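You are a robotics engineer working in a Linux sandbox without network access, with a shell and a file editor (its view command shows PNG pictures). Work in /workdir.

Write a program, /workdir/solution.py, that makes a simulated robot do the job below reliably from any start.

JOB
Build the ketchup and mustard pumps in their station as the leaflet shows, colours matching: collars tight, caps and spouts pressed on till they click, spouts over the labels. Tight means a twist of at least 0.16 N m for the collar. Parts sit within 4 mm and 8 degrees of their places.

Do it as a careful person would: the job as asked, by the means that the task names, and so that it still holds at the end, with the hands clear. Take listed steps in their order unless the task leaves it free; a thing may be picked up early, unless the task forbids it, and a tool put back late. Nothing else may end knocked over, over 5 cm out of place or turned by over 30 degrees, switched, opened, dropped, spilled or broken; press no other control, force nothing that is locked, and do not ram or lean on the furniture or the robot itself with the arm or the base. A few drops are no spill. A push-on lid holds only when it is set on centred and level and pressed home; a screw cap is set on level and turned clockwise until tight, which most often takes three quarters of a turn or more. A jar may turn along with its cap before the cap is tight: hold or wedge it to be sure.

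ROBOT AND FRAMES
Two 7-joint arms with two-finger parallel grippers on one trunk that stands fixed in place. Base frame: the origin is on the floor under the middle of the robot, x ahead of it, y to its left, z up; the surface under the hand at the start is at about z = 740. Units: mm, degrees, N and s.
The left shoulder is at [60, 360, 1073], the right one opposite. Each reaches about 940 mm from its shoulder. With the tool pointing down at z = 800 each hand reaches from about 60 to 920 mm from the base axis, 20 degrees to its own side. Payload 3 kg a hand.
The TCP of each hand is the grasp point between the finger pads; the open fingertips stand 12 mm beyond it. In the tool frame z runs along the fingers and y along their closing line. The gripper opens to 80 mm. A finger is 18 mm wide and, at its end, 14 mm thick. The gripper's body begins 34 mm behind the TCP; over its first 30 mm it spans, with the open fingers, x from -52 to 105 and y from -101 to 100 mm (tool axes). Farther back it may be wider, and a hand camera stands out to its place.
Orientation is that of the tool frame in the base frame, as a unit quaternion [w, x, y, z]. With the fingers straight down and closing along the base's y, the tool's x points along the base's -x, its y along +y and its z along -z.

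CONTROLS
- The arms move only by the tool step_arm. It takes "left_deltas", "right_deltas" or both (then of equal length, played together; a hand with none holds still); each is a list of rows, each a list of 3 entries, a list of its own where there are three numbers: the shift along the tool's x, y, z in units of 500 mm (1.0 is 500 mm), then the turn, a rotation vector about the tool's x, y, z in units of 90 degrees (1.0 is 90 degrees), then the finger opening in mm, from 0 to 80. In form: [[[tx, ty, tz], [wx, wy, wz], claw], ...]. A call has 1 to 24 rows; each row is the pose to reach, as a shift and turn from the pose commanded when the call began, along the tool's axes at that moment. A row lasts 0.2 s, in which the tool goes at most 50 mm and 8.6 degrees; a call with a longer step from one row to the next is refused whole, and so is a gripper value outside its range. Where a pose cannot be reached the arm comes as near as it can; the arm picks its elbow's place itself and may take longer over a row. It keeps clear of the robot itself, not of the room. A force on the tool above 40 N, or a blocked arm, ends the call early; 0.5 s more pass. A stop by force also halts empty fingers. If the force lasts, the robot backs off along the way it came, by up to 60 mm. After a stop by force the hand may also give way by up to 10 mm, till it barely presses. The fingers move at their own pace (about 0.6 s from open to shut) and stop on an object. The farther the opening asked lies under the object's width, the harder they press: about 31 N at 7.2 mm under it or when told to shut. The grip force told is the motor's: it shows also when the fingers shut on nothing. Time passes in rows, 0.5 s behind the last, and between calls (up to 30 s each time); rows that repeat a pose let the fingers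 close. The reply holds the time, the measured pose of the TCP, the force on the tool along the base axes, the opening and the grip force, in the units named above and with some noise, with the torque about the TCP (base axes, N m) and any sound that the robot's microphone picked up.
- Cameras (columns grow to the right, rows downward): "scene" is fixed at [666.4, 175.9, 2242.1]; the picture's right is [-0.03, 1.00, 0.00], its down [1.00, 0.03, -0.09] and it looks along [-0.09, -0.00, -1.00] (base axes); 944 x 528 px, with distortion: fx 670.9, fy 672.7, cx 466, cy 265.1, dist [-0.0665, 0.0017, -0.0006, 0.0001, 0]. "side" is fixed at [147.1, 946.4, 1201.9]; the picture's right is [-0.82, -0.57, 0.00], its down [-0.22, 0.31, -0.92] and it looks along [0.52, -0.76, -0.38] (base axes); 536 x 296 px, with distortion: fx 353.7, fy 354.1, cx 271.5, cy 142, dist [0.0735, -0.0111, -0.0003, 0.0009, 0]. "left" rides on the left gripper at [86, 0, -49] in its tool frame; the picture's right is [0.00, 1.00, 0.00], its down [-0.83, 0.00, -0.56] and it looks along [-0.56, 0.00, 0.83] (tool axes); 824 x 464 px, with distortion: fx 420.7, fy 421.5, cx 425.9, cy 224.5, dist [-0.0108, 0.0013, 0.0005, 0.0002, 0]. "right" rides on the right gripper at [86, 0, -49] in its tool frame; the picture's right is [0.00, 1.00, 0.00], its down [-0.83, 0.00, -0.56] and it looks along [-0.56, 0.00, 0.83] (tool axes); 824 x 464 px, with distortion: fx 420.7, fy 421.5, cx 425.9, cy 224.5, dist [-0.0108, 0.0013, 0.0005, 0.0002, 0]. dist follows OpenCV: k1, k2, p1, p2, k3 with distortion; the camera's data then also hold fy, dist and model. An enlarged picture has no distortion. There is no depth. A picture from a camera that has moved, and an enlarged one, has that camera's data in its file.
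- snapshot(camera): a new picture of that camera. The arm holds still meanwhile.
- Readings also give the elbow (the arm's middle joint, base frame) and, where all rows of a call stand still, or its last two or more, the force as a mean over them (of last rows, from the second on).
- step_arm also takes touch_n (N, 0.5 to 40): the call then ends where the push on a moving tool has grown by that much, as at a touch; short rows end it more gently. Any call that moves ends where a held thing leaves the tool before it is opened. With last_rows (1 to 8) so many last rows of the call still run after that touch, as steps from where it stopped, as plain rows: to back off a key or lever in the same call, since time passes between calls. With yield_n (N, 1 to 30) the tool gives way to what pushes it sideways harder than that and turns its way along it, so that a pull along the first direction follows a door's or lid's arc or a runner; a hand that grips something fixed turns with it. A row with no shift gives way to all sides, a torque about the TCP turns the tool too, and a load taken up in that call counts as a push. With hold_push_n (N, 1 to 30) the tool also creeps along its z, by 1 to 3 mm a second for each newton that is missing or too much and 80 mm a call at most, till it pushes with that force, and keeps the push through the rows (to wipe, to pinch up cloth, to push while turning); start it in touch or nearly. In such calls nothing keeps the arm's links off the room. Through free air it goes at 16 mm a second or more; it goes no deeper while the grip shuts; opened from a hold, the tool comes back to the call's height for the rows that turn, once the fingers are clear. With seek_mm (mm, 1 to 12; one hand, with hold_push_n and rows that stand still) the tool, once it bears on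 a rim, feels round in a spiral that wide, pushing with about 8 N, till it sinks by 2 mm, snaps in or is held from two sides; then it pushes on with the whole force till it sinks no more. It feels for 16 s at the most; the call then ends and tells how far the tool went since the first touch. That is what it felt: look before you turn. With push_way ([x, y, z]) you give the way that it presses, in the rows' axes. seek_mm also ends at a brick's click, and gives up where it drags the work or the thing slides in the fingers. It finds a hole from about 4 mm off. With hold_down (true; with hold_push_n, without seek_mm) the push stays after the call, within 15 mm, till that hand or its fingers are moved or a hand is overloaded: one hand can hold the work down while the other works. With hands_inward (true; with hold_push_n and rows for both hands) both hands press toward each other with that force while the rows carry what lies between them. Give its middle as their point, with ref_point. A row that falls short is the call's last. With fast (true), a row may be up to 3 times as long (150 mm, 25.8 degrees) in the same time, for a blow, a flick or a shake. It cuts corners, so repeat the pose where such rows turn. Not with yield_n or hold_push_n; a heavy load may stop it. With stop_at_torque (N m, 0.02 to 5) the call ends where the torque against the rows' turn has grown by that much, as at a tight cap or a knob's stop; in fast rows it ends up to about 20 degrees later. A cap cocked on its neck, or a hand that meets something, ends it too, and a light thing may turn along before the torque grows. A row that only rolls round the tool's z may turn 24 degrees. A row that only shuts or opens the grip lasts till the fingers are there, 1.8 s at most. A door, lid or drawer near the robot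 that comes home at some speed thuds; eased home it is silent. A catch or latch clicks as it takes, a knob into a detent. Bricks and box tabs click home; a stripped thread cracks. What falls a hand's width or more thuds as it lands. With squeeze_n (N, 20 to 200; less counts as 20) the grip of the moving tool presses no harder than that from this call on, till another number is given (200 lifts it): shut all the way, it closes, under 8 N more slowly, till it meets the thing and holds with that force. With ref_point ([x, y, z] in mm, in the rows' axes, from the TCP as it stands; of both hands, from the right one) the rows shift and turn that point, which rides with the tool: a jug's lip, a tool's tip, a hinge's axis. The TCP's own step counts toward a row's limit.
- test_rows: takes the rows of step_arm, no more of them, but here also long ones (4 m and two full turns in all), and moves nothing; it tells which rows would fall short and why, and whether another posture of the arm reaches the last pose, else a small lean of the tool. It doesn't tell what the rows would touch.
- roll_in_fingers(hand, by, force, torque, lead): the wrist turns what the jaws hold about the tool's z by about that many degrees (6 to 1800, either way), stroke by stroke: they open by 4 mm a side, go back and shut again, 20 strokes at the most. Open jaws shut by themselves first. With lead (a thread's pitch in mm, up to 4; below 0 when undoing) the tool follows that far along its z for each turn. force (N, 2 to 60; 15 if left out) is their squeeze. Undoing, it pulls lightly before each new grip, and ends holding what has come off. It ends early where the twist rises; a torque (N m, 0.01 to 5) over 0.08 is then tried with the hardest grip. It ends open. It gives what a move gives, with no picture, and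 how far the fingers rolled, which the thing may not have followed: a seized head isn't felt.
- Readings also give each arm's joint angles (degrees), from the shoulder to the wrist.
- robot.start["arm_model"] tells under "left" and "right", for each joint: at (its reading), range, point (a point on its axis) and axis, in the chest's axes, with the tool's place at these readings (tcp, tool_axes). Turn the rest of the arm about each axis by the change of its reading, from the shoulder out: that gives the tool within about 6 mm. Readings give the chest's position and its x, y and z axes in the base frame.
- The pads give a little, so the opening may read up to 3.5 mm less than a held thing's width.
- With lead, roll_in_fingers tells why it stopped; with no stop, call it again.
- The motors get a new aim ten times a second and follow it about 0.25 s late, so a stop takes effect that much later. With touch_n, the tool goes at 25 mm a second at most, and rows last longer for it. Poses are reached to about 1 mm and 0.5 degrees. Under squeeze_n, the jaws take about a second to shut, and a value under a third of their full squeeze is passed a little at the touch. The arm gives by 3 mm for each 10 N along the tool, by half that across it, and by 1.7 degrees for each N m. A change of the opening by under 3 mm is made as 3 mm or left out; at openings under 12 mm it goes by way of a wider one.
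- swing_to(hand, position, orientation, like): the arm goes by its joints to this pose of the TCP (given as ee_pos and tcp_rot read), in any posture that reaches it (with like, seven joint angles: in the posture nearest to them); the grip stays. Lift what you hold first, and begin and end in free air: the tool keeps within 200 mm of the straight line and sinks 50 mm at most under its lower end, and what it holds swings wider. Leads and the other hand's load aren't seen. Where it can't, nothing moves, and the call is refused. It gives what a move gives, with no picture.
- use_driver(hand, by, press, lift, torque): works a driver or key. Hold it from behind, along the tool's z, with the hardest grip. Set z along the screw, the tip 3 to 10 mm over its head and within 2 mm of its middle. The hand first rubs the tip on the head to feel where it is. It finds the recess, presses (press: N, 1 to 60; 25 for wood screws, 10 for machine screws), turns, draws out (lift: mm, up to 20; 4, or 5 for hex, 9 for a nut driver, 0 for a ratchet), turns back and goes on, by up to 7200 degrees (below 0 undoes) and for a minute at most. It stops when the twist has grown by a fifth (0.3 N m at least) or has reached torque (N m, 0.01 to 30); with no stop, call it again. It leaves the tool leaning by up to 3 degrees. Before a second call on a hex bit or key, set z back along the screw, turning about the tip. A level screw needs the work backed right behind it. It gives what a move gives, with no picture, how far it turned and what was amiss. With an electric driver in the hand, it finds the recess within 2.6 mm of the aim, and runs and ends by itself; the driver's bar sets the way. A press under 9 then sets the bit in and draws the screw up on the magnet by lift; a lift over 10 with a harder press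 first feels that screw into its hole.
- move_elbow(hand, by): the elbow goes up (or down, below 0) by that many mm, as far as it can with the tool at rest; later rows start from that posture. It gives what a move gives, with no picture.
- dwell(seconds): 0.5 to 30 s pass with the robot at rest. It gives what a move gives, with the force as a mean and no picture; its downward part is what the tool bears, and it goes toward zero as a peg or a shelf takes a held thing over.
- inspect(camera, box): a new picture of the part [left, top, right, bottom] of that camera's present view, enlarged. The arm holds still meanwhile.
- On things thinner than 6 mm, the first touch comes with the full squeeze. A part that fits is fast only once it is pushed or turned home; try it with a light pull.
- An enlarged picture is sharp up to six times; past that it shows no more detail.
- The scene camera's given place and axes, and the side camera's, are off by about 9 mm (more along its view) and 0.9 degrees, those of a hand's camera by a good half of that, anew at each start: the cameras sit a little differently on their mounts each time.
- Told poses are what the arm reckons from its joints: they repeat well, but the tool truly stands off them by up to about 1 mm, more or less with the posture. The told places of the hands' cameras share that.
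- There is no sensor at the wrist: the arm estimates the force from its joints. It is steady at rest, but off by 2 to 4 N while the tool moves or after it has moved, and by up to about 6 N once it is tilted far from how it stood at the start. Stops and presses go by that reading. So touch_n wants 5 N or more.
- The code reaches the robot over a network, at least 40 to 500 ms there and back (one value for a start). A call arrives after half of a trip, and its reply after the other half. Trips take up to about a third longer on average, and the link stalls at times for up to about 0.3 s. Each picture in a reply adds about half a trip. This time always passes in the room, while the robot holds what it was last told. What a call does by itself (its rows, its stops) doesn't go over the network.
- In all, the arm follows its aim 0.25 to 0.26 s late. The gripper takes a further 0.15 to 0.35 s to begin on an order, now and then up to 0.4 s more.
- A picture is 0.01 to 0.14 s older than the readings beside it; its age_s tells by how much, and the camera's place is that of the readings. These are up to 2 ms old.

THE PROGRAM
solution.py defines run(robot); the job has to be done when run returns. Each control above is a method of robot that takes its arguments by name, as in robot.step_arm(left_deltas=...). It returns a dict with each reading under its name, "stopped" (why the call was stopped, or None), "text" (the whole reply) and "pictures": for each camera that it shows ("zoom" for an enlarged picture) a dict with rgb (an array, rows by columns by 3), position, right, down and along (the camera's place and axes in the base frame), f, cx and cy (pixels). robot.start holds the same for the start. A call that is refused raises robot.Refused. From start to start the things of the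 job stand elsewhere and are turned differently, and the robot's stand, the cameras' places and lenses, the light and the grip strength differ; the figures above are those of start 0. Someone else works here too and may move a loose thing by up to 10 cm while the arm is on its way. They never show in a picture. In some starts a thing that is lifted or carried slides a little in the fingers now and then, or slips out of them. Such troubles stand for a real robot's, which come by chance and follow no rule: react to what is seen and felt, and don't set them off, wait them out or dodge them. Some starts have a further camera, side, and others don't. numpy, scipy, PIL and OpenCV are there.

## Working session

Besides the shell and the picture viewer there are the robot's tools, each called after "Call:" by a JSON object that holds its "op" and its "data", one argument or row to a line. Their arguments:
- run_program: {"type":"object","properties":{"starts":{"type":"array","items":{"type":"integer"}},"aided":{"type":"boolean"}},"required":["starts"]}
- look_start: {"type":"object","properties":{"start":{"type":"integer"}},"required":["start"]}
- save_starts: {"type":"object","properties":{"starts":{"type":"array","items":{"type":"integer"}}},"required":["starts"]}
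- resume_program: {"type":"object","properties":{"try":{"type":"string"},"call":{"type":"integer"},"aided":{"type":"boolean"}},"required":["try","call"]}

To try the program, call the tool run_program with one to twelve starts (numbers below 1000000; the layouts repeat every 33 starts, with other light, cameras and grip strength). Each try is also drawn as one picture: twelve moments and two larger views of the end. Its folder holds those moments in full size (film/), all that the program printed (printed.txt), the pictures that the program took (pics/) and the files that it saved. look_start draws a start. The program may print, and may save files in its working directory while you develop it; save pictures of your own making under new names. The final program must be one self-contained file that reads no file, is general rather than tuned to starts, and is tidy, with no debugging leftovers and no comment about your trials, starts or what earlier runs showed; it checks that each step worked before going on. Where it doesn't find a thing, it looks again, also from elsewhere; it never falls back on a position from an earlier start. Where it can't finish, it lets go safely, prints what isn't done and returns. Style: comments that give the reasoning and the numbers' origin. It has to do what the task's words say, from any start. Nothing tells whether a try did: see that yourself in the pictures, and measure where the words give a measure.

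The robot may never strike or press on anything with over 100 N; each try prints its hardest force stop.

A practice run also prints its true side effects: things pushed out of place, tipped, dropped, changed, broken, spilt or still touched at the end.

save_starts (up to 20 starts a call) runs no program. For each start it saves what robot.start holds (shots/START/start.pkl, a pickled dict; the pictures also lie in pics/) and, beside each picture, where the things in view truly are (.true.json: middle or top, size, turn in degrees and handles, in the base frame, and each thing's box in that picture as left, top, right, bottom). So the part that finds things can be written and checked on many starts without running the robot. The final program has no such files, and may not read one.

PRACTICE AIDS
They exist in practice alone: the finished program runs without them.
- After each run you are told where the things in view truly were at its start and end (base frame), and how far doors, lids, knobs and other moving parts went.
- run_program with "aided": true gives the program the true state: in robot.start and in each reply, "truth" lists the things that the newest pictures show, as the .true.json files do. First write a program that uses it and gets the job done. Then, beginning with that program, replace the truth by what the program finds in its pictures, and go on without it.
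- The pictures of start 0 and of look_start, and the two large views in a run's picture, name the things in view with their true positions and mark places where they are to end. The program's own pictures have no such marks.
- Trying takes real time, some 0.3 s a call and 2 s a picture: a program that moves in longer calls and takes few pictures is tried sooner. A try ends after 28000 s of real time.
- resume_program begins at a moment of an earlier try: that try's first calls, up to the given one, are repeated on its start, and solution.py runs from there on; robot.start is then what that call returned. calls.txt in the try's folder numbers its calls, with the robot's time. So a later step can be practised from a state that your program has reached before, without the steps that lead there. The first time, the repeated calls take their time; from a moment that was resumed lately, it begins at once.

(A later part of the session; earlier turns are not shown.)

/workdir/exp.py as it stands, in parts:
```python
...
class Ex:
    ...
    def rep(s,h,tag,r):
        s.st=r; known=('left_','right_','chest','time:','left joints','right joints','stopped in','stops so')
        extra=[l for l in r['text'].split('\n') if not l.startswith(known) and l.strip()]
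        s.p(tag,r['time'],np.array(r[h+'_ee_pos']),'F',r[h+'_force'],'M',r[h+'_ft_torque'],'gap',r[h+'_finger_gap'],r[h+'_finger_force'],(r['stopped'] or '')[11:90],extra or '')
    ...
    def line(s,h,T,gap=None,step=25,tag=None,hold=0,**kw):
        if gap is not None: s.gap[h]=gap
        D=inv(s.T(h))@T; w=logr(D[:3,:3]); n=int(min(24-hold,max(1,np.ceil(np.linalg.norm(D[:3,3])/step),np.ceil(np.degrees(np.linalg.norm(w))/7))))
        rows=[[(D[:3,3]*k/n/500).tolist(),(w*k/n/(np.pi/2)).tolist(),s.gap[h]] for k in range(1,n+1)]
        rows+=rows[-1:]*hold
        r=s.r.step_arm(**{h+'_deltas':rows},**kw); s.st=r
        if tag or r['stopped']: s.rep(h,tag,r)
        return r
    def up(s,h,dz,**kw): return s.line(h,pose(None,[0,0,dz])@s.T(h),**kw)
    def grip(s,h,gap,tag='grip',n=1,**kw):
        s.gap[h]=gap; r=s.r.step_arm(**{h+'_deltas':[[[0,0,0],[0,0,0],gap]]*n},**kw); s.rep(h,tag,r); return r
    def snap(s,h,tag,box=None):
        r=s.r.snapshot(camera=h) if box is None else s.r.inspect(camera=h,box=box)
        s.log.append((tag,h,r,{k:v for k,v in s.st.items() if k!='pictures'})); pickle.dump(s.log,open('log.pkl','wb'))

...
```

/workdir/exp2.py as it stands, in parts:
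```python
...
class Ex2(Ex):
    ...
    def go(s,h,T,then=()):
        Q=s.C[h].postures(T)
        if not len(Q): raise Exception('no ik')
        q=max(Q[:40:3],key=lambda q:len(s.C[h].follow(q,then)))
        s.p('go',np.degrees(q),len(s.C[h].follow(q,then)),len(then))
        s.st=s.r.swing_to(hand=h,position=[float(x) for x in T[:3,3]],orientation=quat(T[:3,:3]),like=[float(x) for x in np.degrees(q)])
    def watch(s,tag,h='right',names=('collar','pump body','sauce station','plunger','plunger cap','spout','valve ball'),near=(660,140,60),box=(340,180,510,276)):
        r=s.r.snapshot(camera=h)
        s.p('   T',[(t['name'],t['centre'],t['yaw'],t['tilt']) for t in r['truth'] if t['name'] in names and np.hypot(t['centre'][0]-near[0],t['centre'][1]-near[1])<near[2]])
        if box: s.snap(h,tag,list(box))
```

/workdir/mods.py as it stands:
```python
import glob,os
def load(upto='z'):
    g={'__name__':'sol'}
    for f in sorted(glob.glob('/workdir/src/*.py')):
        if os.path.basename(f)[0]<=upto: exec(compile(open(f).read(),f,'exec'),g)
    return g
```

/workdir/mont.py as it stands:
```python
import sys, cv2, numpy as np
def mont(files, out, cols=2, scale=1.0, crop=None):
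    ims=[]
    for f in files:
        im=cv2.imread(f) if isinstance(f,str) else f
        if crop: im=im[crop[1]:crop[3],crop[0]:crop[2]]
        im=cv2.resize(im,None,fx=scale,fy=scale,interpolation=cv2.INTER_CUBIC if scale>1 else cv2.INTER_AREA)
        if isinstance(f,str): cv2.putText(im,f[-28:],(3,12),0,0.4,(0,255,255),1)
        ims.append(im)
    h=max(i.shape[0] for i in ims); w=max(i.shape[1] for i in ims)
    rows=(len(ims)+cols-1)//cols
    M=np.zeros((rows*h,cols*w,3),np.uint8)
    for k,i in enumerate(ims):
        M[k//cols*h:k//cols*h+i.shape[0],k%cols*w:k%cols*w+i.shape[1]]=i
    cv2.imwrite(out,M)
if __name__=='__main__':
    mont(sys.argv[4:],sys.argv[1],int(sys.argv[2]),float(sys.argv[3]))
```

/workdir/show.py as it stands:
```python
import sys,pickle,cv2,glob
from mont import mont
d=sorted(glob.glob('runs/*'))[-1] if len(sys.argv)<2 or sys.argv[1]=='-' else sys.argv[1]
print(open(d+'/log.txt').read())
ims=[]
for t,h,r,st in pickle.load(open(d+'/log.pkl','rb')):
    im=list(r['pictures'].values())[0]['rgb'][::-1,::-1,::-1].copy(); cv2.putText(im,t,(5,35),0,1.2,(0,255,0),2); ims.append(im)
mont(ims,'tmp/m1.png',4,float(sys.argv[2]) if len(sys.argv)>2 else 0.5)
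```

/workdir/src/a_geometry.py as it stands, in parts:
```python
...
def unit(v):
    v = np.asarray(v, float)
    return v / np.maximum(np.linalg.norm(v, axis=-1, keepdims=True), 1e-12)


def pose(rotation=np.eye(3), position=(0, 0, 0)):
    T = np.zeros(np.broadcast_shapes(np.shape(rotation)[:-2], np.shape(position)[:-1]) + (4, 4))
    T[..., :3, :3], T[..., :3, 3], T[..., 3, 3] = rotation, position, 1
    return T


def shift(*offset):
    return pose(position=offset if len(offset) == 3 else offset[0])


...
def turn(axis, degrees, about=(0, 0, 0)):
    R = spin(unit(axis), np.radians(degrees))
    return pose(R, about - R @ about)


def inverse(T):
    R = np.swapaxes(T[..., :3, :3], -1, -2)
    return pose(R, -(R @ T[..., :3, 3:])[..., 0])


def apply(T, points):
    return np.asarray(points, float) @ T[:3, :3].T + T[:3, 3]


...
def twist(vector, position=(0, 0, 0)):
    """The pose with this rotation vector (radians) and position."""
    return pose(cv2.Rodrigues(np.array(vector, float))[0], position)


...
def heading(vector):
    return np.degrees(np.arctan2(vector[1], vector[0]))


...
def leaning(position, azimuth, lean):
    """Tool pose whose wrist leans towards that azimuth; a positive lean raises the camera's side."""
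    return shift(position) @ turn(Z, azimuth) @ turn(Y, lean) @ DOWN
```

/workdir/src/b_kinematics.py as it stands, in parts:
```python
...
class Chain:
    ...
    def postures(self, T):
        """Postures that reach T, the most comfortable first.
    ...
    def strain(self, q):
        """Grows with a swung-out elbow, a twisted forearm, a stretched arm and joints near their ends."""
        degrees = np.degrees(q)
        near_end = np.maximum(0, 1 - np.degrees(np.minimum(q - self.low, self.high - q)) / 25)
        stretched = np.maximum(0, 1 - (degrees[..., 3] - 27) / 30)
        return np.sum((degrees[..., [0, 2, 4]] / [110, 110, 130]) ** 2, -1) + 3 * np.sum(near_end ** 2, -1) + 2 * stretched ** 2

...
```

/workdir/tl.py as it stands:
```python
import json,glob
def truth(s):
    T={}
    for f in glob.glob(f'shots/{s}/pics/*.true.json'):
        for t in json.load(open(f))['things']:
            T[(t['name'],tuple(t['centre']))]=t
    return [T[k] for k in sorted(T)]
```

```bash
cd /workdir
cat > shapefit.py <<'E'
import pickle,cv2,numpy as np,tl,mods
globals().update({k:v for k,v in mods.load('b').items() if not k.startswith('__')})
from mont import mont
np.set_printoptions(precision=2,suppress=True,linewidth=150)
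L=pickle.load(open('runs/004_start0/log.pkl','rb')); cal=pickle.load(open('tmp/cal.pkl','rb'))[0,'left']
def view(i):
    c=list(L[i][2]['pictures'].values())[0]
    T=pose(np.array([c['right'],c['down'],c['along']]).T,c['position'])
    return c,T@twist(cal[3:]/300,cal[:3])
def proj(v,P):
    c,T=v; p=apply(inverse(T),P); return p[:,:2]/p[:,2:]*[c['f'],c.get('fy',c['f'])]+[c['cx'],c['cy']]
def ring(c,n,r):
    n=unit(n); u=unit(np.cross(n,X if abs(n[0])<.9 else Y)); a=np.arange(64)*np.pi/32
    return np.array(c)+r*(np.cos(a)[:,None]*u+np.sin(a)[:,None]*np.cross(n,u))
def lathe(*pr): return np.vstack([ring([0,0,z],Z,r) for z,r in pr])
def sd(v,pieces,T,pts):
    out=np.full(len(pts),1e9)
    for p in pieces:
        h=proj(v,apply(T,p)); h=h[cv2.convexHull(h.astype(np.float32),returnPoints=False)[:,0]]
        e=np.roll(h,-1,0)-h; n=unit(np.c_[e[:,1],-e[:,0]]); n*=np.sign(np.sum(n*(h-h.mean(0)),1))[:,None]
        out=np.minimum(out,(pts@n.T-np.sum(n*h,1)).max(1))
    return out
def edge(v):
    im=cv2.GaussianBlur(v[0]['rgb'].astype(np.float32),(0,0),1); m=((im[...,0]-im[...,1:].max(2))/(im.sum(2)+20)>0.12).astype(np.uint8)
    cs,_=cv2.findContours(m,cv2.RETR_EXTERNAL,cv2.CHAIN_APPROX_NONE); return np.vstack([c[::3,0] for c in cs if len(c)>100]).astype(float)
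def fit(ids,model,s0,T0,prior=0.3):
    vs=[view(i) for i in ids]; E=[edge(v) for v in vs]; s0=np.array(s0,float)
    def P(x): return shift(x[:3])@T0@twist(x[3:6]/30)
    x=np.r_[np.zeros(6),s0]
    for lim,k in((90,0),(40,0),(15,1),(6,1),(4,1)):
        pts=[e[np.abs(sd(v,model(x[6:]),P(x),e))<lim] for v,e in zip(vs,E)]
        x=least_squares(lambda x:np.r_[np.concatenate([sd(v,model(x[6:]),P(x),p)+.5 for v,p in zip(vs,pts)]),(x[6:]-s0)*(prior if k else 50),x[:6]*.1],x,loss='soft_l1',f_scale=lim/4,diff_step=None,max_nfev=25).x
    r=np.concatenate([sd(v,model(x[6:]),P(x),p) for v,p in zip(vs,pts)]); print('shape',x[6:],'n',len(r),'sd',r.std().round(2),'\n',P(x)[:3])
    ims=[]
    for v in vs:
        im=v[0]['rgb'][...,::-1].copy()
        for p in model(x[6:]): cv2.polylines(im,[(cv2.convexHull(proj(v,apply(P(x),p)).astype(np.float32))*16).astype(np.int32)],True,(0,255,0),1,cv2.LINE_AA,4)
        ims.append(im)
    return ims
def spout(s):
    r,h1,h2,r2,rt,H,R1,Lr,H2,R2,ang,ln=s
    pcs=[lathe((0,r),(h1,r),(h2,r2))]
    pts=np.array([[0,0,h2],[0,0,H],[0,-Lr,H2],[0,-Lr-ln*np.cos(np.radians(ang)),H2-ln*np.sin(np.radians(ang))]]); d=unit(np.diff(pts,axis=0)); rings=[ring(pts[0],d[0],rt)]
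    for k,R in((1,R1),(2,R2)):
        a,b=pts[k]-R*d[k-1],pts[k]+R*d[k]
        for t in np.linspace(0,1,5): rings.append(ring((1-t)**2*a+2*t*(1-t)*pts[k]+t*t*b,(1-t)*d[k-1]+t*d[k],rt))
    rings.append(ring(pts[3],d[2],rt))
    return pcs+[np.vstack(p) for p in zip(rings,rings[1:])]
if __name__=='__main__':
    for t in tl.truth(0):
        if t['name']=='spout': print(t)
    # socket near (520,505); opening toward +y, tube toward +x
    z=unit([0.25,-0.9,-0.36]); y=unit([-0.97,-0.25,0]); y=unit(y-z*(y@z)); T0=pose(np.array([np.cross(y,z),y,z]).T,[527,515,771])
    ims=fit([5,7],spout,[15,21,29,7,5,46,10,58,44,8,65,13],T0)
    mont(ims,'tmp/m1.png',2,1)
E
python shapefit.py
```

```text
{'name': 'spout', 'centre': [559.0, 495.0, 760.0], 'size': [30.0, 81.0, 51.0], 'yaw': -74.0, 'tilt': 111, 'foot_top_z': [736.0, 783.0], 'box': [703, 118, 781, 199]}
shape [14.72 18.55 24.36  8.73  4.92 43.81  9.56 56.86 42.25  7.81 67.96 12.89] n 726 sd 1.53 
 [[  0.08  -0.97   0.21 528.72]
 [ -0.32  -0.23  -0.92 512.3 ]
 [  0.95   0.    -0.32 767.59]]
```

View /workdir/tmp/m1.png

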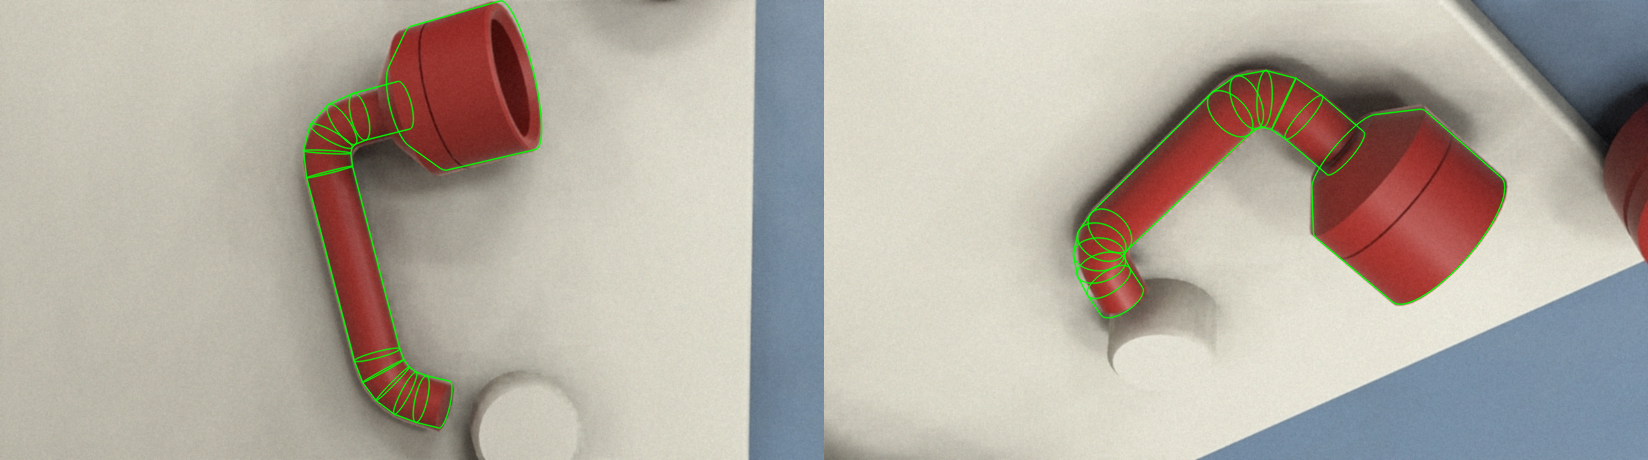

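```bash
cd /workdir; cat > sf2.py <<'E'
from shapefit import *
T0=pose(Rotation.from_matrix(np.array([[0.08,-0.97,0.21],[-0.32,-0.23,-0.92],[0.95,0,-0.32]])).as_matrix(),[528.7,512.3,767.6])
ims=fit([5,7],spout,[15,20,27,7,5,46,10,57,44,8,68,13],T0,0.1)
ims+=fit([9],lambda s:[lathe((0,s[0]),(s[1],s[0]),(s[1]+(22-s[1])*.55,s[0]*.66),(22,3))],[18,19],shift(490,544,744)@turn([1,0,0],0),1)
ims+=fit([11],lambda s:[lathe((0,s[0]),(s[1],s[0]))],[21,18],shift(458,468,740),1)
ims+=fit([13],lambda s:[lathe((0,s[0]),(s[1],s[0])),lathe((0,s[2]),(73.5,s[2]),(75,s[2]-s[3]))],[11.75,14,5,1.5],shift(558,292,740),1)
mont(ims,'tmp/m1.png',3,.75)
E
python sf2.py; python -c "
import tl
print([t for t in tl.truth(0) if t['name']=='plunger cap'])"
```

```text
shape [14.72 18.55 24.41  8.66  4.92 43.81  9.56 56.82 42.23  7.67 67.85 12.9 ] n 727 sd 1.54 
 [[  0.08  -0.97   0.21 528.72]
 [ -0.31  -0.23  -0.92 512.3 ]
 [  0.95   0.    -0.32 767.59]]
shape [17.91 18.15] n 250 sd 1.2 
 [[  0.83  -0.51  -0.25 493.21]
 [  0.53   0.85   0.01 547.37]
 [  0.21  -0.14   0.97 742.02]]
shape [20.67 17.76] n 328 sd 1.16 
 [[  0.99  -0.12   0.01 458.35]
 [  0.12   0.99  -0.   470.79]
 [ -0.01   0.     1.   737.86]]
shape [11.12 12.17  4.76  0.92] n 273 sd 1.0 
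 [[  0.99  -0.03  -0.1  556.77]
 [  0.03   1.    -0.   292.37]
 [  0.1   -0.     1.   742.71]]
[{'name': 'plunger cap', 'centre': [490.0, 544.0, 755.0], 'size': [36.0, 36.0, 22.0], 'yaw': -1.0, 'tilt': 15, 'foot_top_z': [740.0, 771.0], 'box': [791, 65, 852, 109]}, {'name': 'plunger cap', 'centre': [823.0, -101.0, 751.0], 'size': [36.0, 36.0, 22.0], 'yaw': 60.0, 'tilt': 0, 'foot_top_z': [740.0, 762.0], 'box': [176, 325, 210, 353]}]
```

View /workdir/tmp/m1.png

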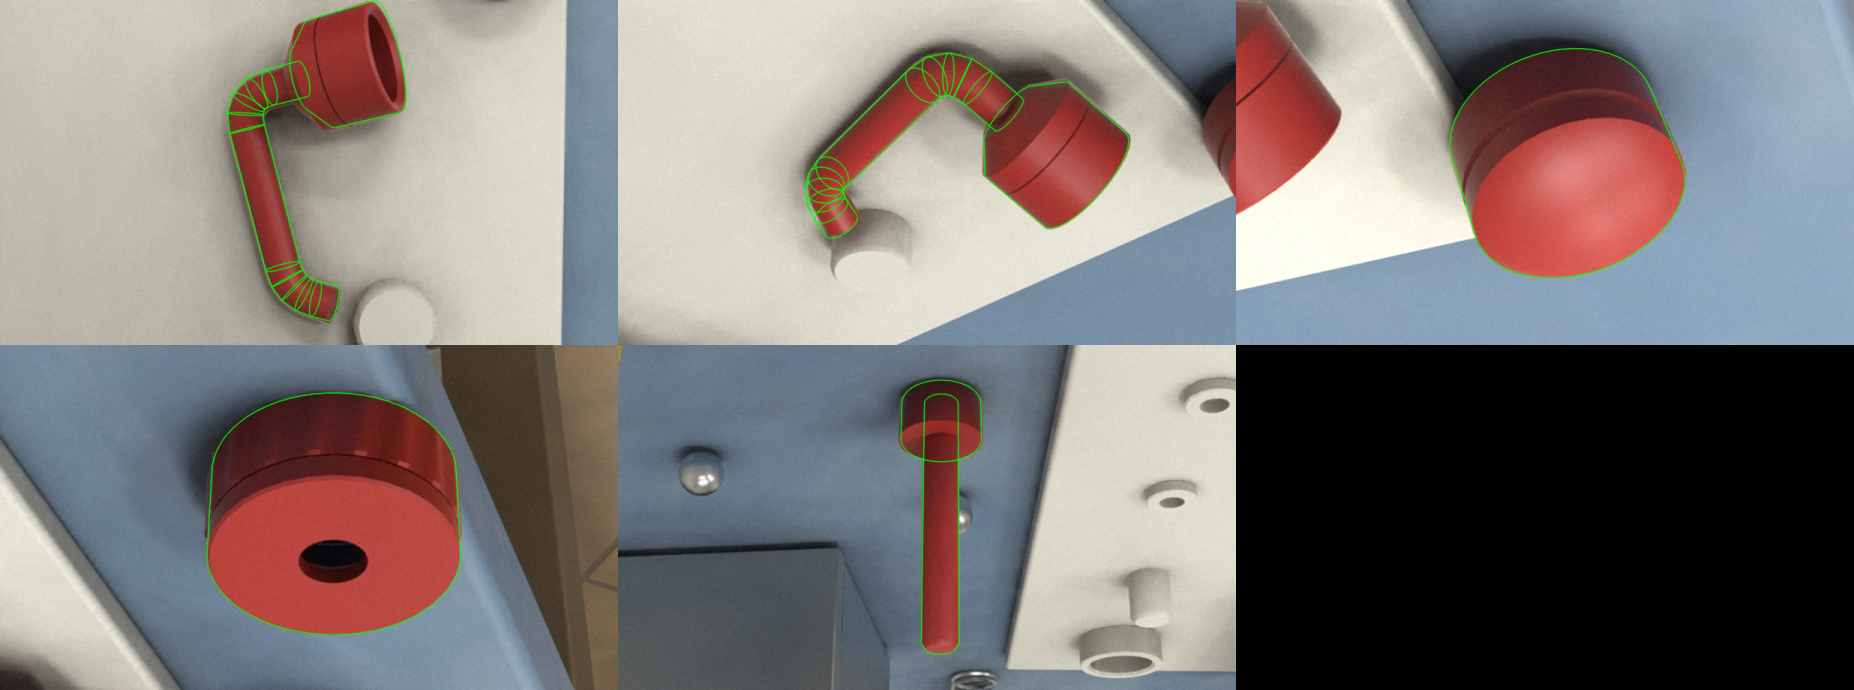

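```bash
cd /workdir; tail -n 1 runs/016_start3/calls.txt; cat > solution.py <<'E'
import sys; sys.path.insert(0,'/workdir')
from exp2 import *
def run(robot):
    e=Ex2(robot); L='left'; D=DOWN[:3,:3]
    e.up(L,50)
    T=pose(D,[527,202,753.5]); e.go(L,shift(0,0,230)@T); e.line(L,shift(0,0,60)@T,gap=30); e.line(L,T,step=12,tag='down'); e.grip(L,0); e.up(L,170)
    T=leaning([623,170,872],90,0); e.go(L,shift(0,0,80)@T); e.snap(L,'hover'); e.line(L,T,step=10,touch_n=8,tag='down'); e.watch('ball'); e.grip(L,22,n=3); e.up(L,90); e.watch('ball'); e.snap(L,'ball')
    e.go(L,pose(D,[640,170,1000])); e.snap(L,'ball',[300,200,550,340])
    r=robot.snapshot(camera='left'); e.p([t for t in r['truth'] if t['name']=='valve ball'])
    e.go(L,pose(D,[640,500,950])); e.snap(L,'spout')
    e.go('right',pose(D,[570,-333,950])); e.snap('right','spout')
E
```

```text
227 407.2 s snapshot
```

Call:
{"op": "resume_program", "data": {
  "try": "016_start3",
  "call": 227,
  "aided": true
}}

```text
start 3: the program ran to its end; ended at 447 s after 23 calls; force stops 0; side effects: none; picture: runs/017_start3/film.png
truly, at the start (base frame, mm): sauce station middle [656.0, 104.0, 787.0], turned -89.0 degrees; pump body middle [798.0, 464.0, 807.0], turned -95.0 degrees; valve ball middle [855.0, 209.0, 747.0], turned -27.0 degrees; valve ball middle [527.0, 202.0, 747.0], turned -9.0 degrees; spring middle [874.0, 17.0, 775.0], turned 112.0 degrees; plunger middle [770.0, 162.0, 777.0], turned -110.0 degrees; pump body middle [784.0, -288.0, 807.0], turned -91.0 degrees; valve ball middle [752.0, -84.0, 747.0], turned -106.0 degrees; valve ball middle [563.0, -56.0, 747.0], turned -9.0 degrees; spring middle [757.0, 243.0, 775.0], turned -45.0 degrees; plunger middle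 [807.0, 33.0, 777.0], turned -97.0 degrees; collar middle [525.0, 251.0, 749.0], turned -174.0 degrees; plunger cap middle [594.0, 389.0, 759.0], turned -149.0 degrees; spout middle [707.0, 529.0, 754.0], turned -137.0 degrees; collar middle [807.0, -47.0, 749.0], turned 141.0 degrees; plunger cap middle [634.0, -106.0, 756.0], turned -16.0 degrees
truly, at the end (base frame, mm): sauce station middle [656.0, 104.0, 787.0], turned -89.0 degrees; pump body middle [656.0, 170.0, 806.0], turned -89.0 degrees; valve ball middle [855.0, 209.0, 747.0], turned -27.0 degrees; spring middle [874.0, 17.0, 775.0], turned 112.0 degrees; plunger middle [672.0, 170.0, 869.0], turned 8.0 degrees; pump body middle [784.0, -288.0, 807.0], turned -91.0 degrees; valve ball middle [752.0, -84.0, 747.0], turned -106.0 degrees; valve ball middle [563.0, -56.0, 747.0], turned -9.0 degrees; plunger middle [807.0, 33.0, 777.0], turned -97.0 degrees; collar middle [672.0, 170.0, 853.0], turned 106.0 degrees; plunger cap middle [672.0, 170.0, 906.0], turned -148.0 degrees; spout middle [707.0, 529.0, 754.0], turned -137.0 degrees; collar middle [807.0, -47.0, 749.0], turned 141.0 degrees; plunger cap middle [634.0, -106.0, 756.0], turned -16.0 degrees; spout middle [633.0, -333.0, 760.0], turned -134.0 degrees; draining board middle [719.0, 421.0, 788.0], turned -95.0 degrees
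```

```bash
cd /workdir; python show.py - 0.55 | cut -c1-430 | sed 's/sauce station/st/;s/pump body/body/'; tail -n 1 runs/017_start3/calls.txt
```

```text
go [ 26.2  -2.6  -7.5 135.7  -0.5  47.   19. ] 0 0
down 416.0 [527.2 201.9 753.3] F [0.2, -0.5, 3.2] M [-0.16, -0.06, 0.18] gap 29.8 0.1  
grip 417.5 [527.  201.8 753.2] F [0.8, -0.3, 1.6] M [-0.2, 0.0, 0.22] gap 0.0 28.2  
go [ 48.9  18.4 -31.8 115.9  12.8  49.  100. ] 0 0
down 427.9 [624.  170.6 882.6] F [-0.4, -1.0, 2.8] M [-0.09, -0.13, 0.11] gap 0.0 28.2 row 9 (left hand): the force on the tool changed by as much as was asked; the c 
   T [('st', [656.0, 104.0, 787.0], -89.0, 0), ('body', [656.0, 170.0, 806.0], -89.0, 0), ('plunger', [672.0, 170.0, 869.0], 8.0, 0), ('collar', [672.0, 170.0, 853.0], 106.0, 0), ('plunger cap', [672.0, 170.0, 906.0], -148.0, 0)]
grip 431.2 [622.5 169.8 883.3] F [-2.5, -0.4, 3.1] M [-0.22, -0.19, 0.08] gap 21.8 0.0  
   T [('st', [656.0, 104.0, 787.0], -89.0, 0), ('body', [656.0, 170.0, 806.0], -89.0, 0), ('plunger', [672.0, 170.0, 869.0], 8.0, 0), ('collar', [672.0, 170.0, 853.0], 106.0, 0), ('plunger cap', [672.0, 170.0, 906.0], -148.0, 0)]
go [ 14.   14.7   4.4 110.1  -1.3  55.3  19. ] 0 0
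[{'name': 'valve ball', 'centre': [855.0, 209.0, 747.0], 'size': [14.0, 14.0, 14.0], 'yaw': -27.0, 'tilt': 0, 'foot_top_z': [740.0, 754.0]}, {'name': 'valve ball', 'centre': [752.0, -84.0, 747.0], 'size': [14.0, 14.0, 14.0], 'yaw': -106.0, 'tilt': 0, 'foot_top_z': [740.0, 754.0]}, {'name': 'valve ball', 'centre': [563.0, -56.0, 747.0], 'size': [14.0, 14.0, 14.0], 'yaw': -9.0, 'tilt': 0, 'foot_top_z': [740.0, 754.0]}]
go [-12.1  16.4  -1.6 115.6   0.6  48.  -14. ] 0 0
go [-11.1   3.6  14.1 133.8  -1.3  42.7   4. ] 0 0

250 446.9 s snapshot
```

View /workdir/tmp/m1.png

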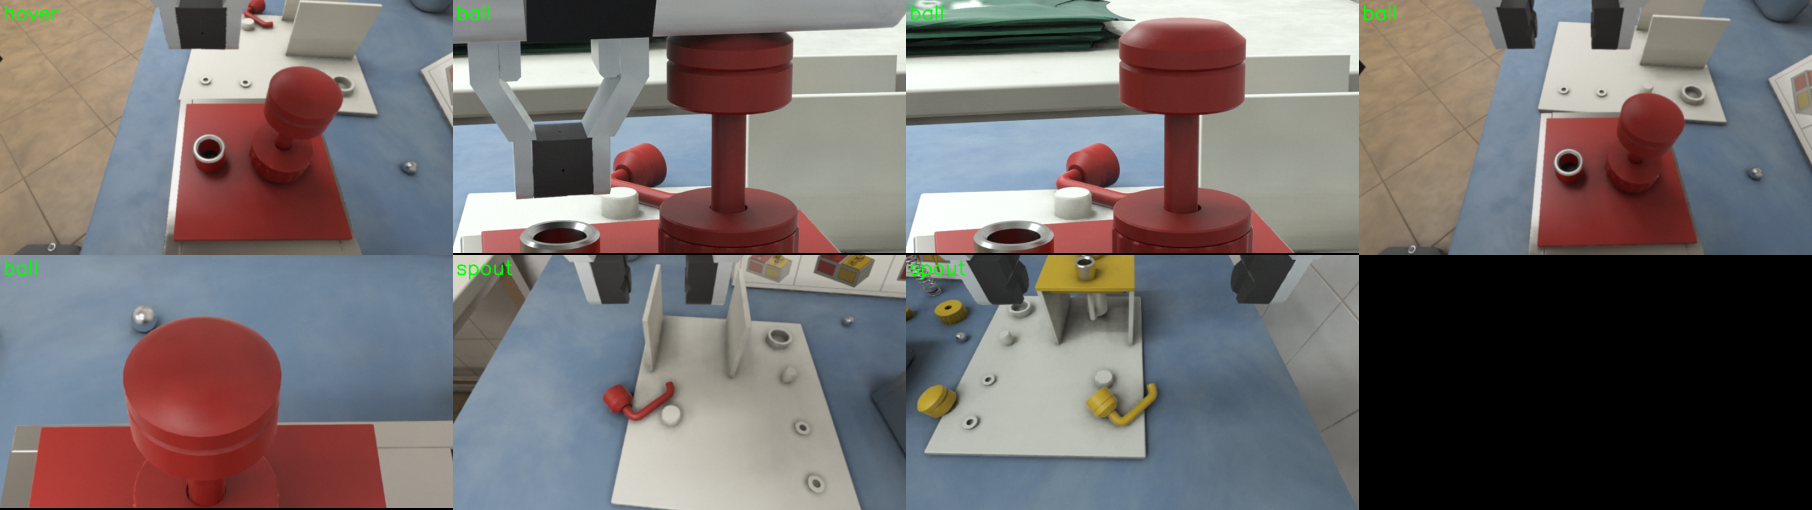

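```bash
cd /workdir; cat > solution.py <<'E'
import sys; sys.path.insert(0,'/workdir')
from exp2 import *
def run(robot):
    e=Ex2(robot); L='left'; R='right'; D=DOWN[:3,:3]
    T=pose(D,[855,209,753.5]); e.go(L,shift(0,0,230)@T); e.line(L,shift(0,0,60)@T,gap=30); e.line(L,T,step=12,tag='down'); e.grip(L,0); e.up(L,220)
    T=leaning([623,170,872],180,0); e.go(L,shift(0,0,100)@T); e.line(L,T,step=10,touch_n=8,tag='down'); e.grip(L,22,n=3); e.up(L,90); e.snap(L,'ball')
    e.go(L,leaning([560,170,1000],0,0)@shift(0,0,0)); e.go(L,leaning([690,170,1020],0,-20)); e.snap(L,'ball')
    r=robot.snapshot(camera='left'); e.p([t['centre'] for t in r['truth'] if t['name']=='valve ball'])
    e.go(L,leaning([623,420,1000],90,-30)@shift(0,0,0) if 0 else leaning([623,520,980],90,-30)@np.eye(4))
    h=lambda a:np.array([np.cos(np.radians(a)),np.sin(np.radians(a)),0])
    z=np.cos(np.radians(21))*h(-134)-np.sin(np.radians(21))*Z; y=h(136); Rm=np.array([np.cross(y,z),y,z]).T
    P=pose(Rm,np.array([633,-333,760])-Rm@[0,-25.5,25.5]); g=leaning(apply(P,[0,0,11]),-134,43)@shift(0,0,-2)
    e.go(R,shift(0,0,150)@g); e.line(R,g@shift(0,0,-50),gap=39); e.snap(R,'pre'); e.line(R,g,step=8,touch_n=8,tag='in'); e.grip(R,0); e.up(R,200); e.snap(R,'held')
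    H=inverse(P)@g; w=-H[:3,2]; G=shift(623,170,860)@turn(Z,-150-heading(w))@H
    e.go(R,shift(0,0,90)@G); e.line(R,shift(0,0,5)@G,tag='hover'); e.watch('hover',h=L,box=None); e.snap(L,'hover'); e.snap(R,'hover')
E
sed -i 's/e.go(L,leaning(\[623,420.*/e.go(L,leaning([623,480,980],-90,-30))/' solution.py; sed -i 's/leaning(\[623,480,980\],-90,-30)/leaning([623,450,980],-90,-25)/' solution.py; grep -n 450 solution.py; python - <<'E'
import mods,numpy as np
g=mods.load(); T=g['leaning']([623,450,980],-90,-25); print(T.round(2), T[:3,:3]@[-.56,0,.83])
E
```

```text
9:    e.go(L,leaning([623,450,980],-90,-25))
[[-0.00e+00  1.00e+00  0.00e+00  6.23e+02]
 [ 9.10e-01  0.00e+00 -4.20e-01  4.50e+02]
 [-4.20e-01  0.00e+00 -9.10e-01  9.80e+02]
 [ 0.00e+00  0.00e+00  0.00e+00  1.00e+00]] [ 9.52910548e-17 -8.58305518e-01 -5.15569237e-01]
```

Call:
{"op": "resume_program", "data": {
  "try": "017_start3",
  "call": 250,
  "aided": true
}}

```text
start 3: the program crashed; ended at 447 s after 0 calls; force stops 0; side effects: none; picture: runs/018_start3/film.png
truly, at the start (base frame, mm): sauce station middle [656.0, 104.0, 787.0], turned -89.0 degrees; pump body middle [798.0, 464.0, 807.0], turned -95.0 degrees; valve ball middle [855.0, 209.0, 747.0], turned -27.0 degrees; valve ball middle [527.0, 202.0, 747.0], turned -9.0 degrees; spring middle [874.0, 17.0, 775.0], turned 112.0 degrees; plunger middle [770.0, 162.0, 777.0], turned -110.0 degrees; pump body middle [784.0, -288.0, 807.0], turned -91.0 degrees; valve ball middle [752.0, -84.0, 747.0], turned -106.0 degrees; valve ball middle [563.0, -56.0, 747.0], turned -9.0 degrees; spring middle [757.0, 243.0, 775.0], turned -45.0 degrees; plunger middle [807.0, 33.0, 777.0], turned -97.0 degrees; collar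 middle [525.0, 251.0, 749.0], turned -174.0 degrees; plunger cap middle [594.0, 389.0, 759.0], turned -149.0 degrees; spout middle [707.0, 529.0, 754.0], turned -137.0 degrees; collar middle [807.0, -47.0, 749.0], turned 141.0 degrees; plunger cap middle [634.0, -106.0, 756.0], turned -16.0 degrees
truly, at the end (base frame, mm): sauce station middle [656.0, 104.0, 787.0], turned -89.0 degrees; pump body middle [656.0, 170.0, 806.0], turned -89.0 degrees; valve ball middle [855.0, 209.0, 747.0], turned -27.0 degrees; spring middle [874.0, 17.0, 775.0], turned 112.0 degrees; plunger middle [672.0, 170.0, 869.0], turned 8.0 degrees; pump body middle [784.0, -288.0, 807.0], turned -91.0 degrees; valve ball middle [752.0, -84.0, 747.0], turned -106.0 degrees; valve ball middle [563.0, -56.0, 747.0], turned -9.0 degrees; plunger middle [807.0, 33.0, 777.0], turned -97.0 degrees; collar middle [672.0, 170.0, 853.0], turned 106.0 degrees; plunger cap middle [672.0, 170.0, 906.0], turned -148.0 degrees; spout middle [707.0, 529.0, 754.0], turned -137.0 degrees; collar middle [807.0, -47.0, 749.0], turned 141.0 degrees; plunger cap middle [634.0, -106.0, 756.0], turned -16.0 degrees; spout middle [633.0, -333.0, 760.0], turned -134.0 degrees; draining board middle [719.0, 421.0, 788.0], turned -95.0 degrees
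Traceback (most recent call last):
  File "solution.py", line 5, in run
    T=pose(D,[855,209,753.5]); e.go(L,shift(0,0,230)@T); e.line(L,shift(0,0,60)@T,gap=30); e.line(L,T,step=12,tag='down'); e.grip(L,0); e.up(L,220)
                               ~~~~^^^^^^^^^^^^^^^^^^^^
  File "/workdir/exp2.py", line 12, in go
    if not len(Q): raise Exception('no ik')
                   ^^^^^^^^^^^^^^^^^^^^^^^^
Exception: no ik
```

```bash
cd /workdir; python show.py - 0.55 | cut -c1-430 | sed 's/sauce station/st/;s/pump body/body/'; tail -n 1 runs/018_start3/calls.txt
```

```text
250 446.9 s snapshotTraceback (most recent call last):
  File "/workdir/show.py", line 6, in <module>
    for t,h,r,st in pickle.load(open(d+'/log.pkl','rb')):
                                ~~~~^^^^^^^^^^^^^^^^^^^
FileNotFoundError: [Errno 2] No such file or directory: 'runs/018_start3/log.pkl'
```

```bash
cd /workdir; sed -i 's/e.go(L,shift(0,0,230)@T); e.line(L,shift(0,0,60)@T,gap=30)/e.go(L,shift(-60,60,240)@T); e.line(L,shift(0,0,60)@T,gap=30)/; s/e.grip(L,0); e.up(L,220)/e.grip(L,0); e.up(L,60); e.line(L,shift(-60,60,240)@T)/' solution.py
```

```text
(no output)
```

Call:
{"op": "resume_program", "data": {
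  "try": "017_start3",
  "call": 250,
  "aided": true
}}

```text
start 3: the program crashed; ended at 501 s after 23 calls; force stops 0; side effects: none; picture: runs/019_start3/film.png
truly, at the start (base frame, mm): sauce station middle [656.0, 104.0, 787.0], turned -89.0 degrees; pump body middle [798.0, 464.0, 807.0], turned -95.0 degrees; valve ball middle [855.0, 209.0, 747.0], turned -27.0 degrees; valve ball middle [527.0, 202.0, 747.0], turned -9.0 degrees; spring middle [874.0, 17.0, 775.0], turned 112.0 degrees; plunger middle [770.0, 162.0, 777.0], turned -110.0 degrees; pump body middle [784.0, -288.0, 807.0], turned -91.0 degrees; valve ball middle [752.0, -84.0, 747.0], turned -106.0 degrees; valve ball middle [563.0, -56.0, 747.0], turned -9.0 degrees; spring middle [757.0, 243.0, 775.0], turned -45.0 degrees; plunger middle [807.0, 33.0, 777.0], turned -97.0 degrees; collar middle [525.0, 251.0, 749.0], turned -174.0 degrees; plunger cap middle [594.0, 389.0, 759.0], turned -149.0 degrees; spout middle [707.0, 529.0, 754.0], turned -137.0 degrees; collar middle [807.0, -47.0, 749.0], turned 141.0 degrees; plunger cap middle [634.0, -106.0, 756.0], turned -16.0 degrees
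truly, at the end (base frame, mm): sauce station middle [656.0, 104.0, 787.0], turned -89.0 degrees; pump body middle [656.0, 170.0, 806.0], turned -89.0 degrees; valve ball middle [855.0, 209.0, 747.0], turned -27.0 degrees; spring middle [874.0, 17.0, 775.0], turned 112.0 degrees; plunger middle [672.0, 170.0, 869.0], turned 8.0 degrees; pump body middle [784.0, -288.0, 807.0], turned -91.0 degrees; valve ball middle [752.0, -84.0, 747.0], turned -106.0 degrees; valve ball middle [563.0, -56.0, 747.0], turned -9.0 degrees; plunger middle [807.0, 33.0, 777.0], turned -97.0 degrees; collar middle [672.0, 170.0, 853.0], turned 106.0 degrees; plunger cap middle [672.0, 170.0, 906.0], turned -148.0 degrees; spout middle [707.0, 529.0, 754.0], turned -137.0 degrees; collar middle [807.0, -47.0, 749.0], turned 141.0 degrees; plunger cap middle [634.0, -106.0, 756.0], turned -16.0 degrees; spout middle [618.0, -333.0, 760.0], turned 180.0 degrees; draining board middle [711.0, -237.0, 788.0], turned -91.0 degrees
Traceback (most recent call last):
  File "solution.py", line 15, in run
    e.go(R,shift(0,0,90)@G); e.line(R,shift(0,0,5)@G,tag='hover'); e.watch('hover',h=L,box=None); e.snap(L,'hover'); e.snap(R,'hover')
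    ~~~~^^^^^^^^^^^^^^^^^^^
  File "/workdir/exp2.py", line 12, in go
    if not len(Q): raise Exception('no ik')
                   ^^^^^^^^^^^^^^^^^^^^^^^^
Exception: no ik
```

```bash
cd /workdir; python show.py - 0.55 | cut -c1-430 | sed 's/sauce station/st/;s/pump body/body/'; tail -n 1 runs/019_start3/calls.txt
```

```text
go [ 7.1 39.6 -0.1 71.8  0.1 68.6  7. ] 0 0
down 454.9 [850.9 210.3 808.8] F [0.8, -1.0, 0.8] M [-0.14, -0.07, 0.12] gap 30.0 0.1  ['left hand out of reach, approached as far as the arm can: row 2 (row 2: the arm is stretched; short by 12.0 mm and 0.0 degrees)']
grip 456.5 [851.2 210.  809.7] F [0.1, -1.6, 0.1] M [-0.09, -0.13, 0.11] gap 0.0 28.1  
go [   3.9   14.6   15.4  115.3   -5.    50.7 -158. ] 0 0
down 470.4 [623.6 170.6 872.4] F [0.5, -2.3, 2.6] M [0.04, 0.02, 0.16] gap 0.0 28.1  
grip 472.4 [623.6 170.8 872.3] F [0.5, -2.3, 0.9] M [0.13, -0.03, 0.17] gap 22.0 0.0  
go [ -6.3   2.9  27.2 126.5  -1.7  51.   22. ] 0 0
go [  8.4  13.9   9.3 114.3 -14.6  33.5  28. ] 0 0
[[855.0, 209.0, 747.0], [752.0, -84.0, 747.0], [563.0, -56.0, 747.0]]
go [ -10.    13.6   -6.   114.7   29.    62.3 -122. ] 0 0
go [-47.7  19.3  53.9 133.4  77.5  14.1  61. ] 0 0
in 496.5 [ 623.  -306.8  766.1] F [1.2, -1.1, 1.2] M [0.15, 0.17, 0.14] gap 39.0 0.0  
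grip 498.1 [ 622.9 -306.9  767.1] F [1.7, -0.3, 3.1] M [0.08, 0.23, 0.03] gap 29.2 35.9  
None 499.9 [ 623.3 -307.2  868.4] F [-0.2, -0.1, 1.6] M [-0.06, 0.17, -0.29] gap 0.0 27.5 row 5 (right hand): the held thing left the tool; the commanded pose is now the 

273 500.3 s snapshot
```

View /workdir/tmp/m1.png

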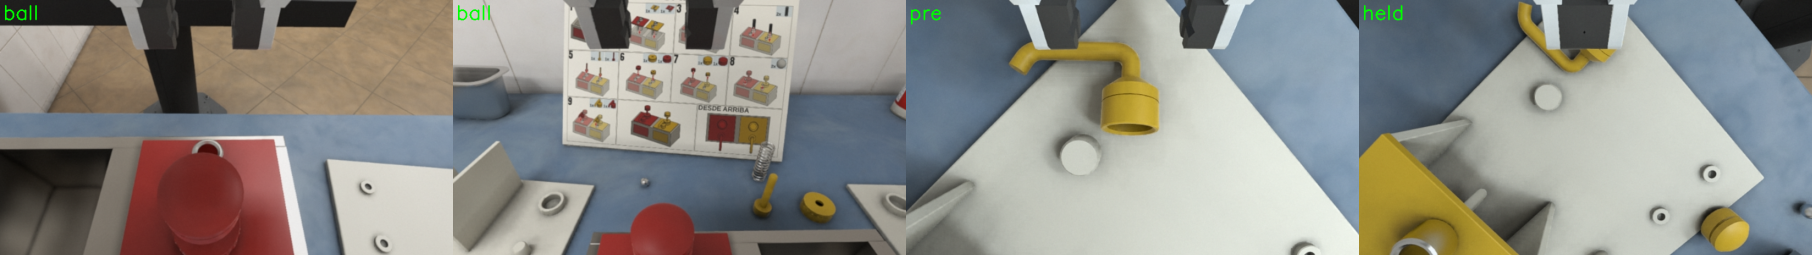

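```bash
cd /workdir
cat > solution.py <<'E'
import sys; sys.path.insert(0,'/workdir')
from exp2 import *
def run(robot):
    e=Ex2(robot); L='left'; R='right'; D=DOWN[:3,:3]
    e.grip(R,39)
    T=pose(D,[752,-84,753.5]); e.go(R,shift(0,0,230)@T); e.line(R,shift(0,0,60)@T,gap=30); e.line(R,T,step=12,tag='down',touch_n=8); e.grip(R,0); e.up(R,220)
    T=leaning([623,170,872],-90,25)
    for a in range(-180,180,10):
        T=leaning([623,170,873],a,0)
        e.p(a,len(e.C[R].postures(T)))
    T=leaning([623,170,873],-90,0)@turn(Z,-90)
    T=turn(X,20,[623,170,866.5])@leaning([623,170,873],180,0)
    e.go(R,shift(0,0,100)@T); e.line(R,shift(0,0,4)@T,step=10,touch_n=8,tag='down'); e.grip(R,22,n=3); e.up(R,110)
    e.go(R,pose(D,[560,-333,1000])); e.grip(R,39); e.snap(L,'ball',[300,150,550,290]); e.p([t['centre'] for t in robot.snapshot(camera='left')['truth'] if t['name']=='valve ball'])
    z=np.array([np.cos(np.radians(21)),0,-np.sin(np.radians(21))]); y=Y; Rm=np.array([np.cross(y,z),y,z]).T
    P=pose(Rm,np.array([618,-333,760])-Rm@[0,-25.5,25.5]); g=leaning(apply(P,[0,0,9]),180,30)@shift(0,0,-2)
    e.go(R,shift(0,0,150)@g); e.line(R,g@shift(0,0,-50),gap=39); e.snap(R,'pre'); e.line(R,g,step=8,touch_n=8,tag='in'); e.grip(R,0); e.up(R,200); e.snap(R,'held')
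    HA=inverse(P)@g; best=[]
    for az in(0,180):
        HB=leaning([0,0,20],90+az,0)
        for Rr in Rotation.random(500,random_state=1).as_matrix():
            W=pose(Rr,[540,-30,1050]); A,B=W@HA,W@HB
            if A[2,2]>0.1 or B[2,2]>0.1 or A[1,2]<0.3 or B[1,2]>-0.3: continue
            qa,qb=e.C[R].postures(A),e.C[L].postures(B)
            if len(qa) and len(qb): best.append((e.C[R].strain(qa[0])+e.C[L].strain(qb[0]),A,B,HB))
    best.sort(key=lambda b:b[0]); e.p([round(b[0],1) for b in best]); _,A,B,HB=best[0]; e.p(A,B)
    pickle.dump(HB,open('/workdir/tmp/HB.pkl','wb'))
    e.go(R,A); e.grip(L,42); e.go(L,B@shift(0,0,-120)); e.snap(L,'B'); e.snap(R,'A')
    e.line(L,B@shift(0,0,-50),tag='near'); e.snap(L,'B'); e.line(L,B,step=8,touch_n=8,tag='in'); e.snap(L,'B'); e.snap(R,'A'); e.grip(L,0); e.rep(R,'A',e.st); e.grip(R,42); e.line(R,A@shift(0,0,-100),tag='back'); e.snap(R,'A'); e.snap(L,'B'); e.rep(L,'B',e.st)
E
```

```text
(no output)
```

Call:
{"op": "resume_program", "data": {
  "try": "019_start3",
  "call": 273,
  "aided": true
}}

```text
start 3: the program ran to its end; ended at 586 s after 36 calls; force stops 1, the hardest at 40 N; side effects: none; picture: runs/020_start3/film.png
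truly, at the start (base frame, mm): sauce station middle [656.0, 104.0, 787.0], turned -89.0 degrees; pump body middle [798.0, 464.0, 807.0], turned -95.0 degrees; valve ball middle [855.0, 209.0, 747.0], turned -27.0 degrees; valve ball middle [527.0, 202.0, 747.0], turned -9.0 degrees; spring middle [874.0, 17.0, 775.0], turned 112.0 degrees; plunger middle [770.0, 162.0, 777.0], turned -110.0 degrees; pump body middle [784.0, -288.0, 807.0], turned -91.0 degrees; valve ball middle [752.0, -84.0, 747.0], turned -106.0 degrees; valve ball middle [563.0, -56.0, 747.0], turned -9.0 degrees; spring middle [757.0, 243.0, 775.0], turned -45.0 degrees; plunger middle [807.0, 33.0, 777.0], turned -97.0 degrees; collar middle [525.0, 251.0, 749.0], turned -174.0 degrees; plunger cap middle [594.0, 389.0, 759.0], turned -149.0 degrees; spout middle [707.0, 529.0, 754.0], turned -137.0 degrees; collar middle [807.0, -47.0, 749.0], turned 141.0 degrees; plunger cap middle [634.0, -106.0, 756.0], turned -16.0 degrees
truly, at the end (base frame, mm): sauce station middle [656.0, 104.0, 787.0], turned -89.0 degrees; pump body middle [656.0, 170.0, 806.0], turned -89.0 degrees; valve ball middle [855.0, 209.0, 747.0], turned -27.0 degrees; spring middle [874.0, 17.0, 775.0], turned 112.0 degrees; plunger middle [672.0, 170.0, 869.0], turned 8.0 degrees; pump body middle [784.0, -288.0, 807.0], turned -91.0 degrees; valve ball middle [623.0, 169.0, 847.0], turned 72.0 degrees; valve ball middle [563.0, -56.0, 747.0], turned -9.0 degrees; plunger middle [807.0, 33.0, 777.0], turned -97.0 degrees; collar middle [672.0, 170.0, 853.0], turned 106.0 degrees; plunger cap middle [672.0, 170.0, 906.0], turned -148.0 degrees; spout middle [707.0, 529.0, 754.0], turned -137.0 degrees; collar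 middle [807.0, -47.0, 749.0], turned 141.0 degrees; spout middle [606.0, -236.0, 760.0], turned 48.0 degrees; draining board middle [711.0, -236.0, 788.0], turned -91.0 degrees
```

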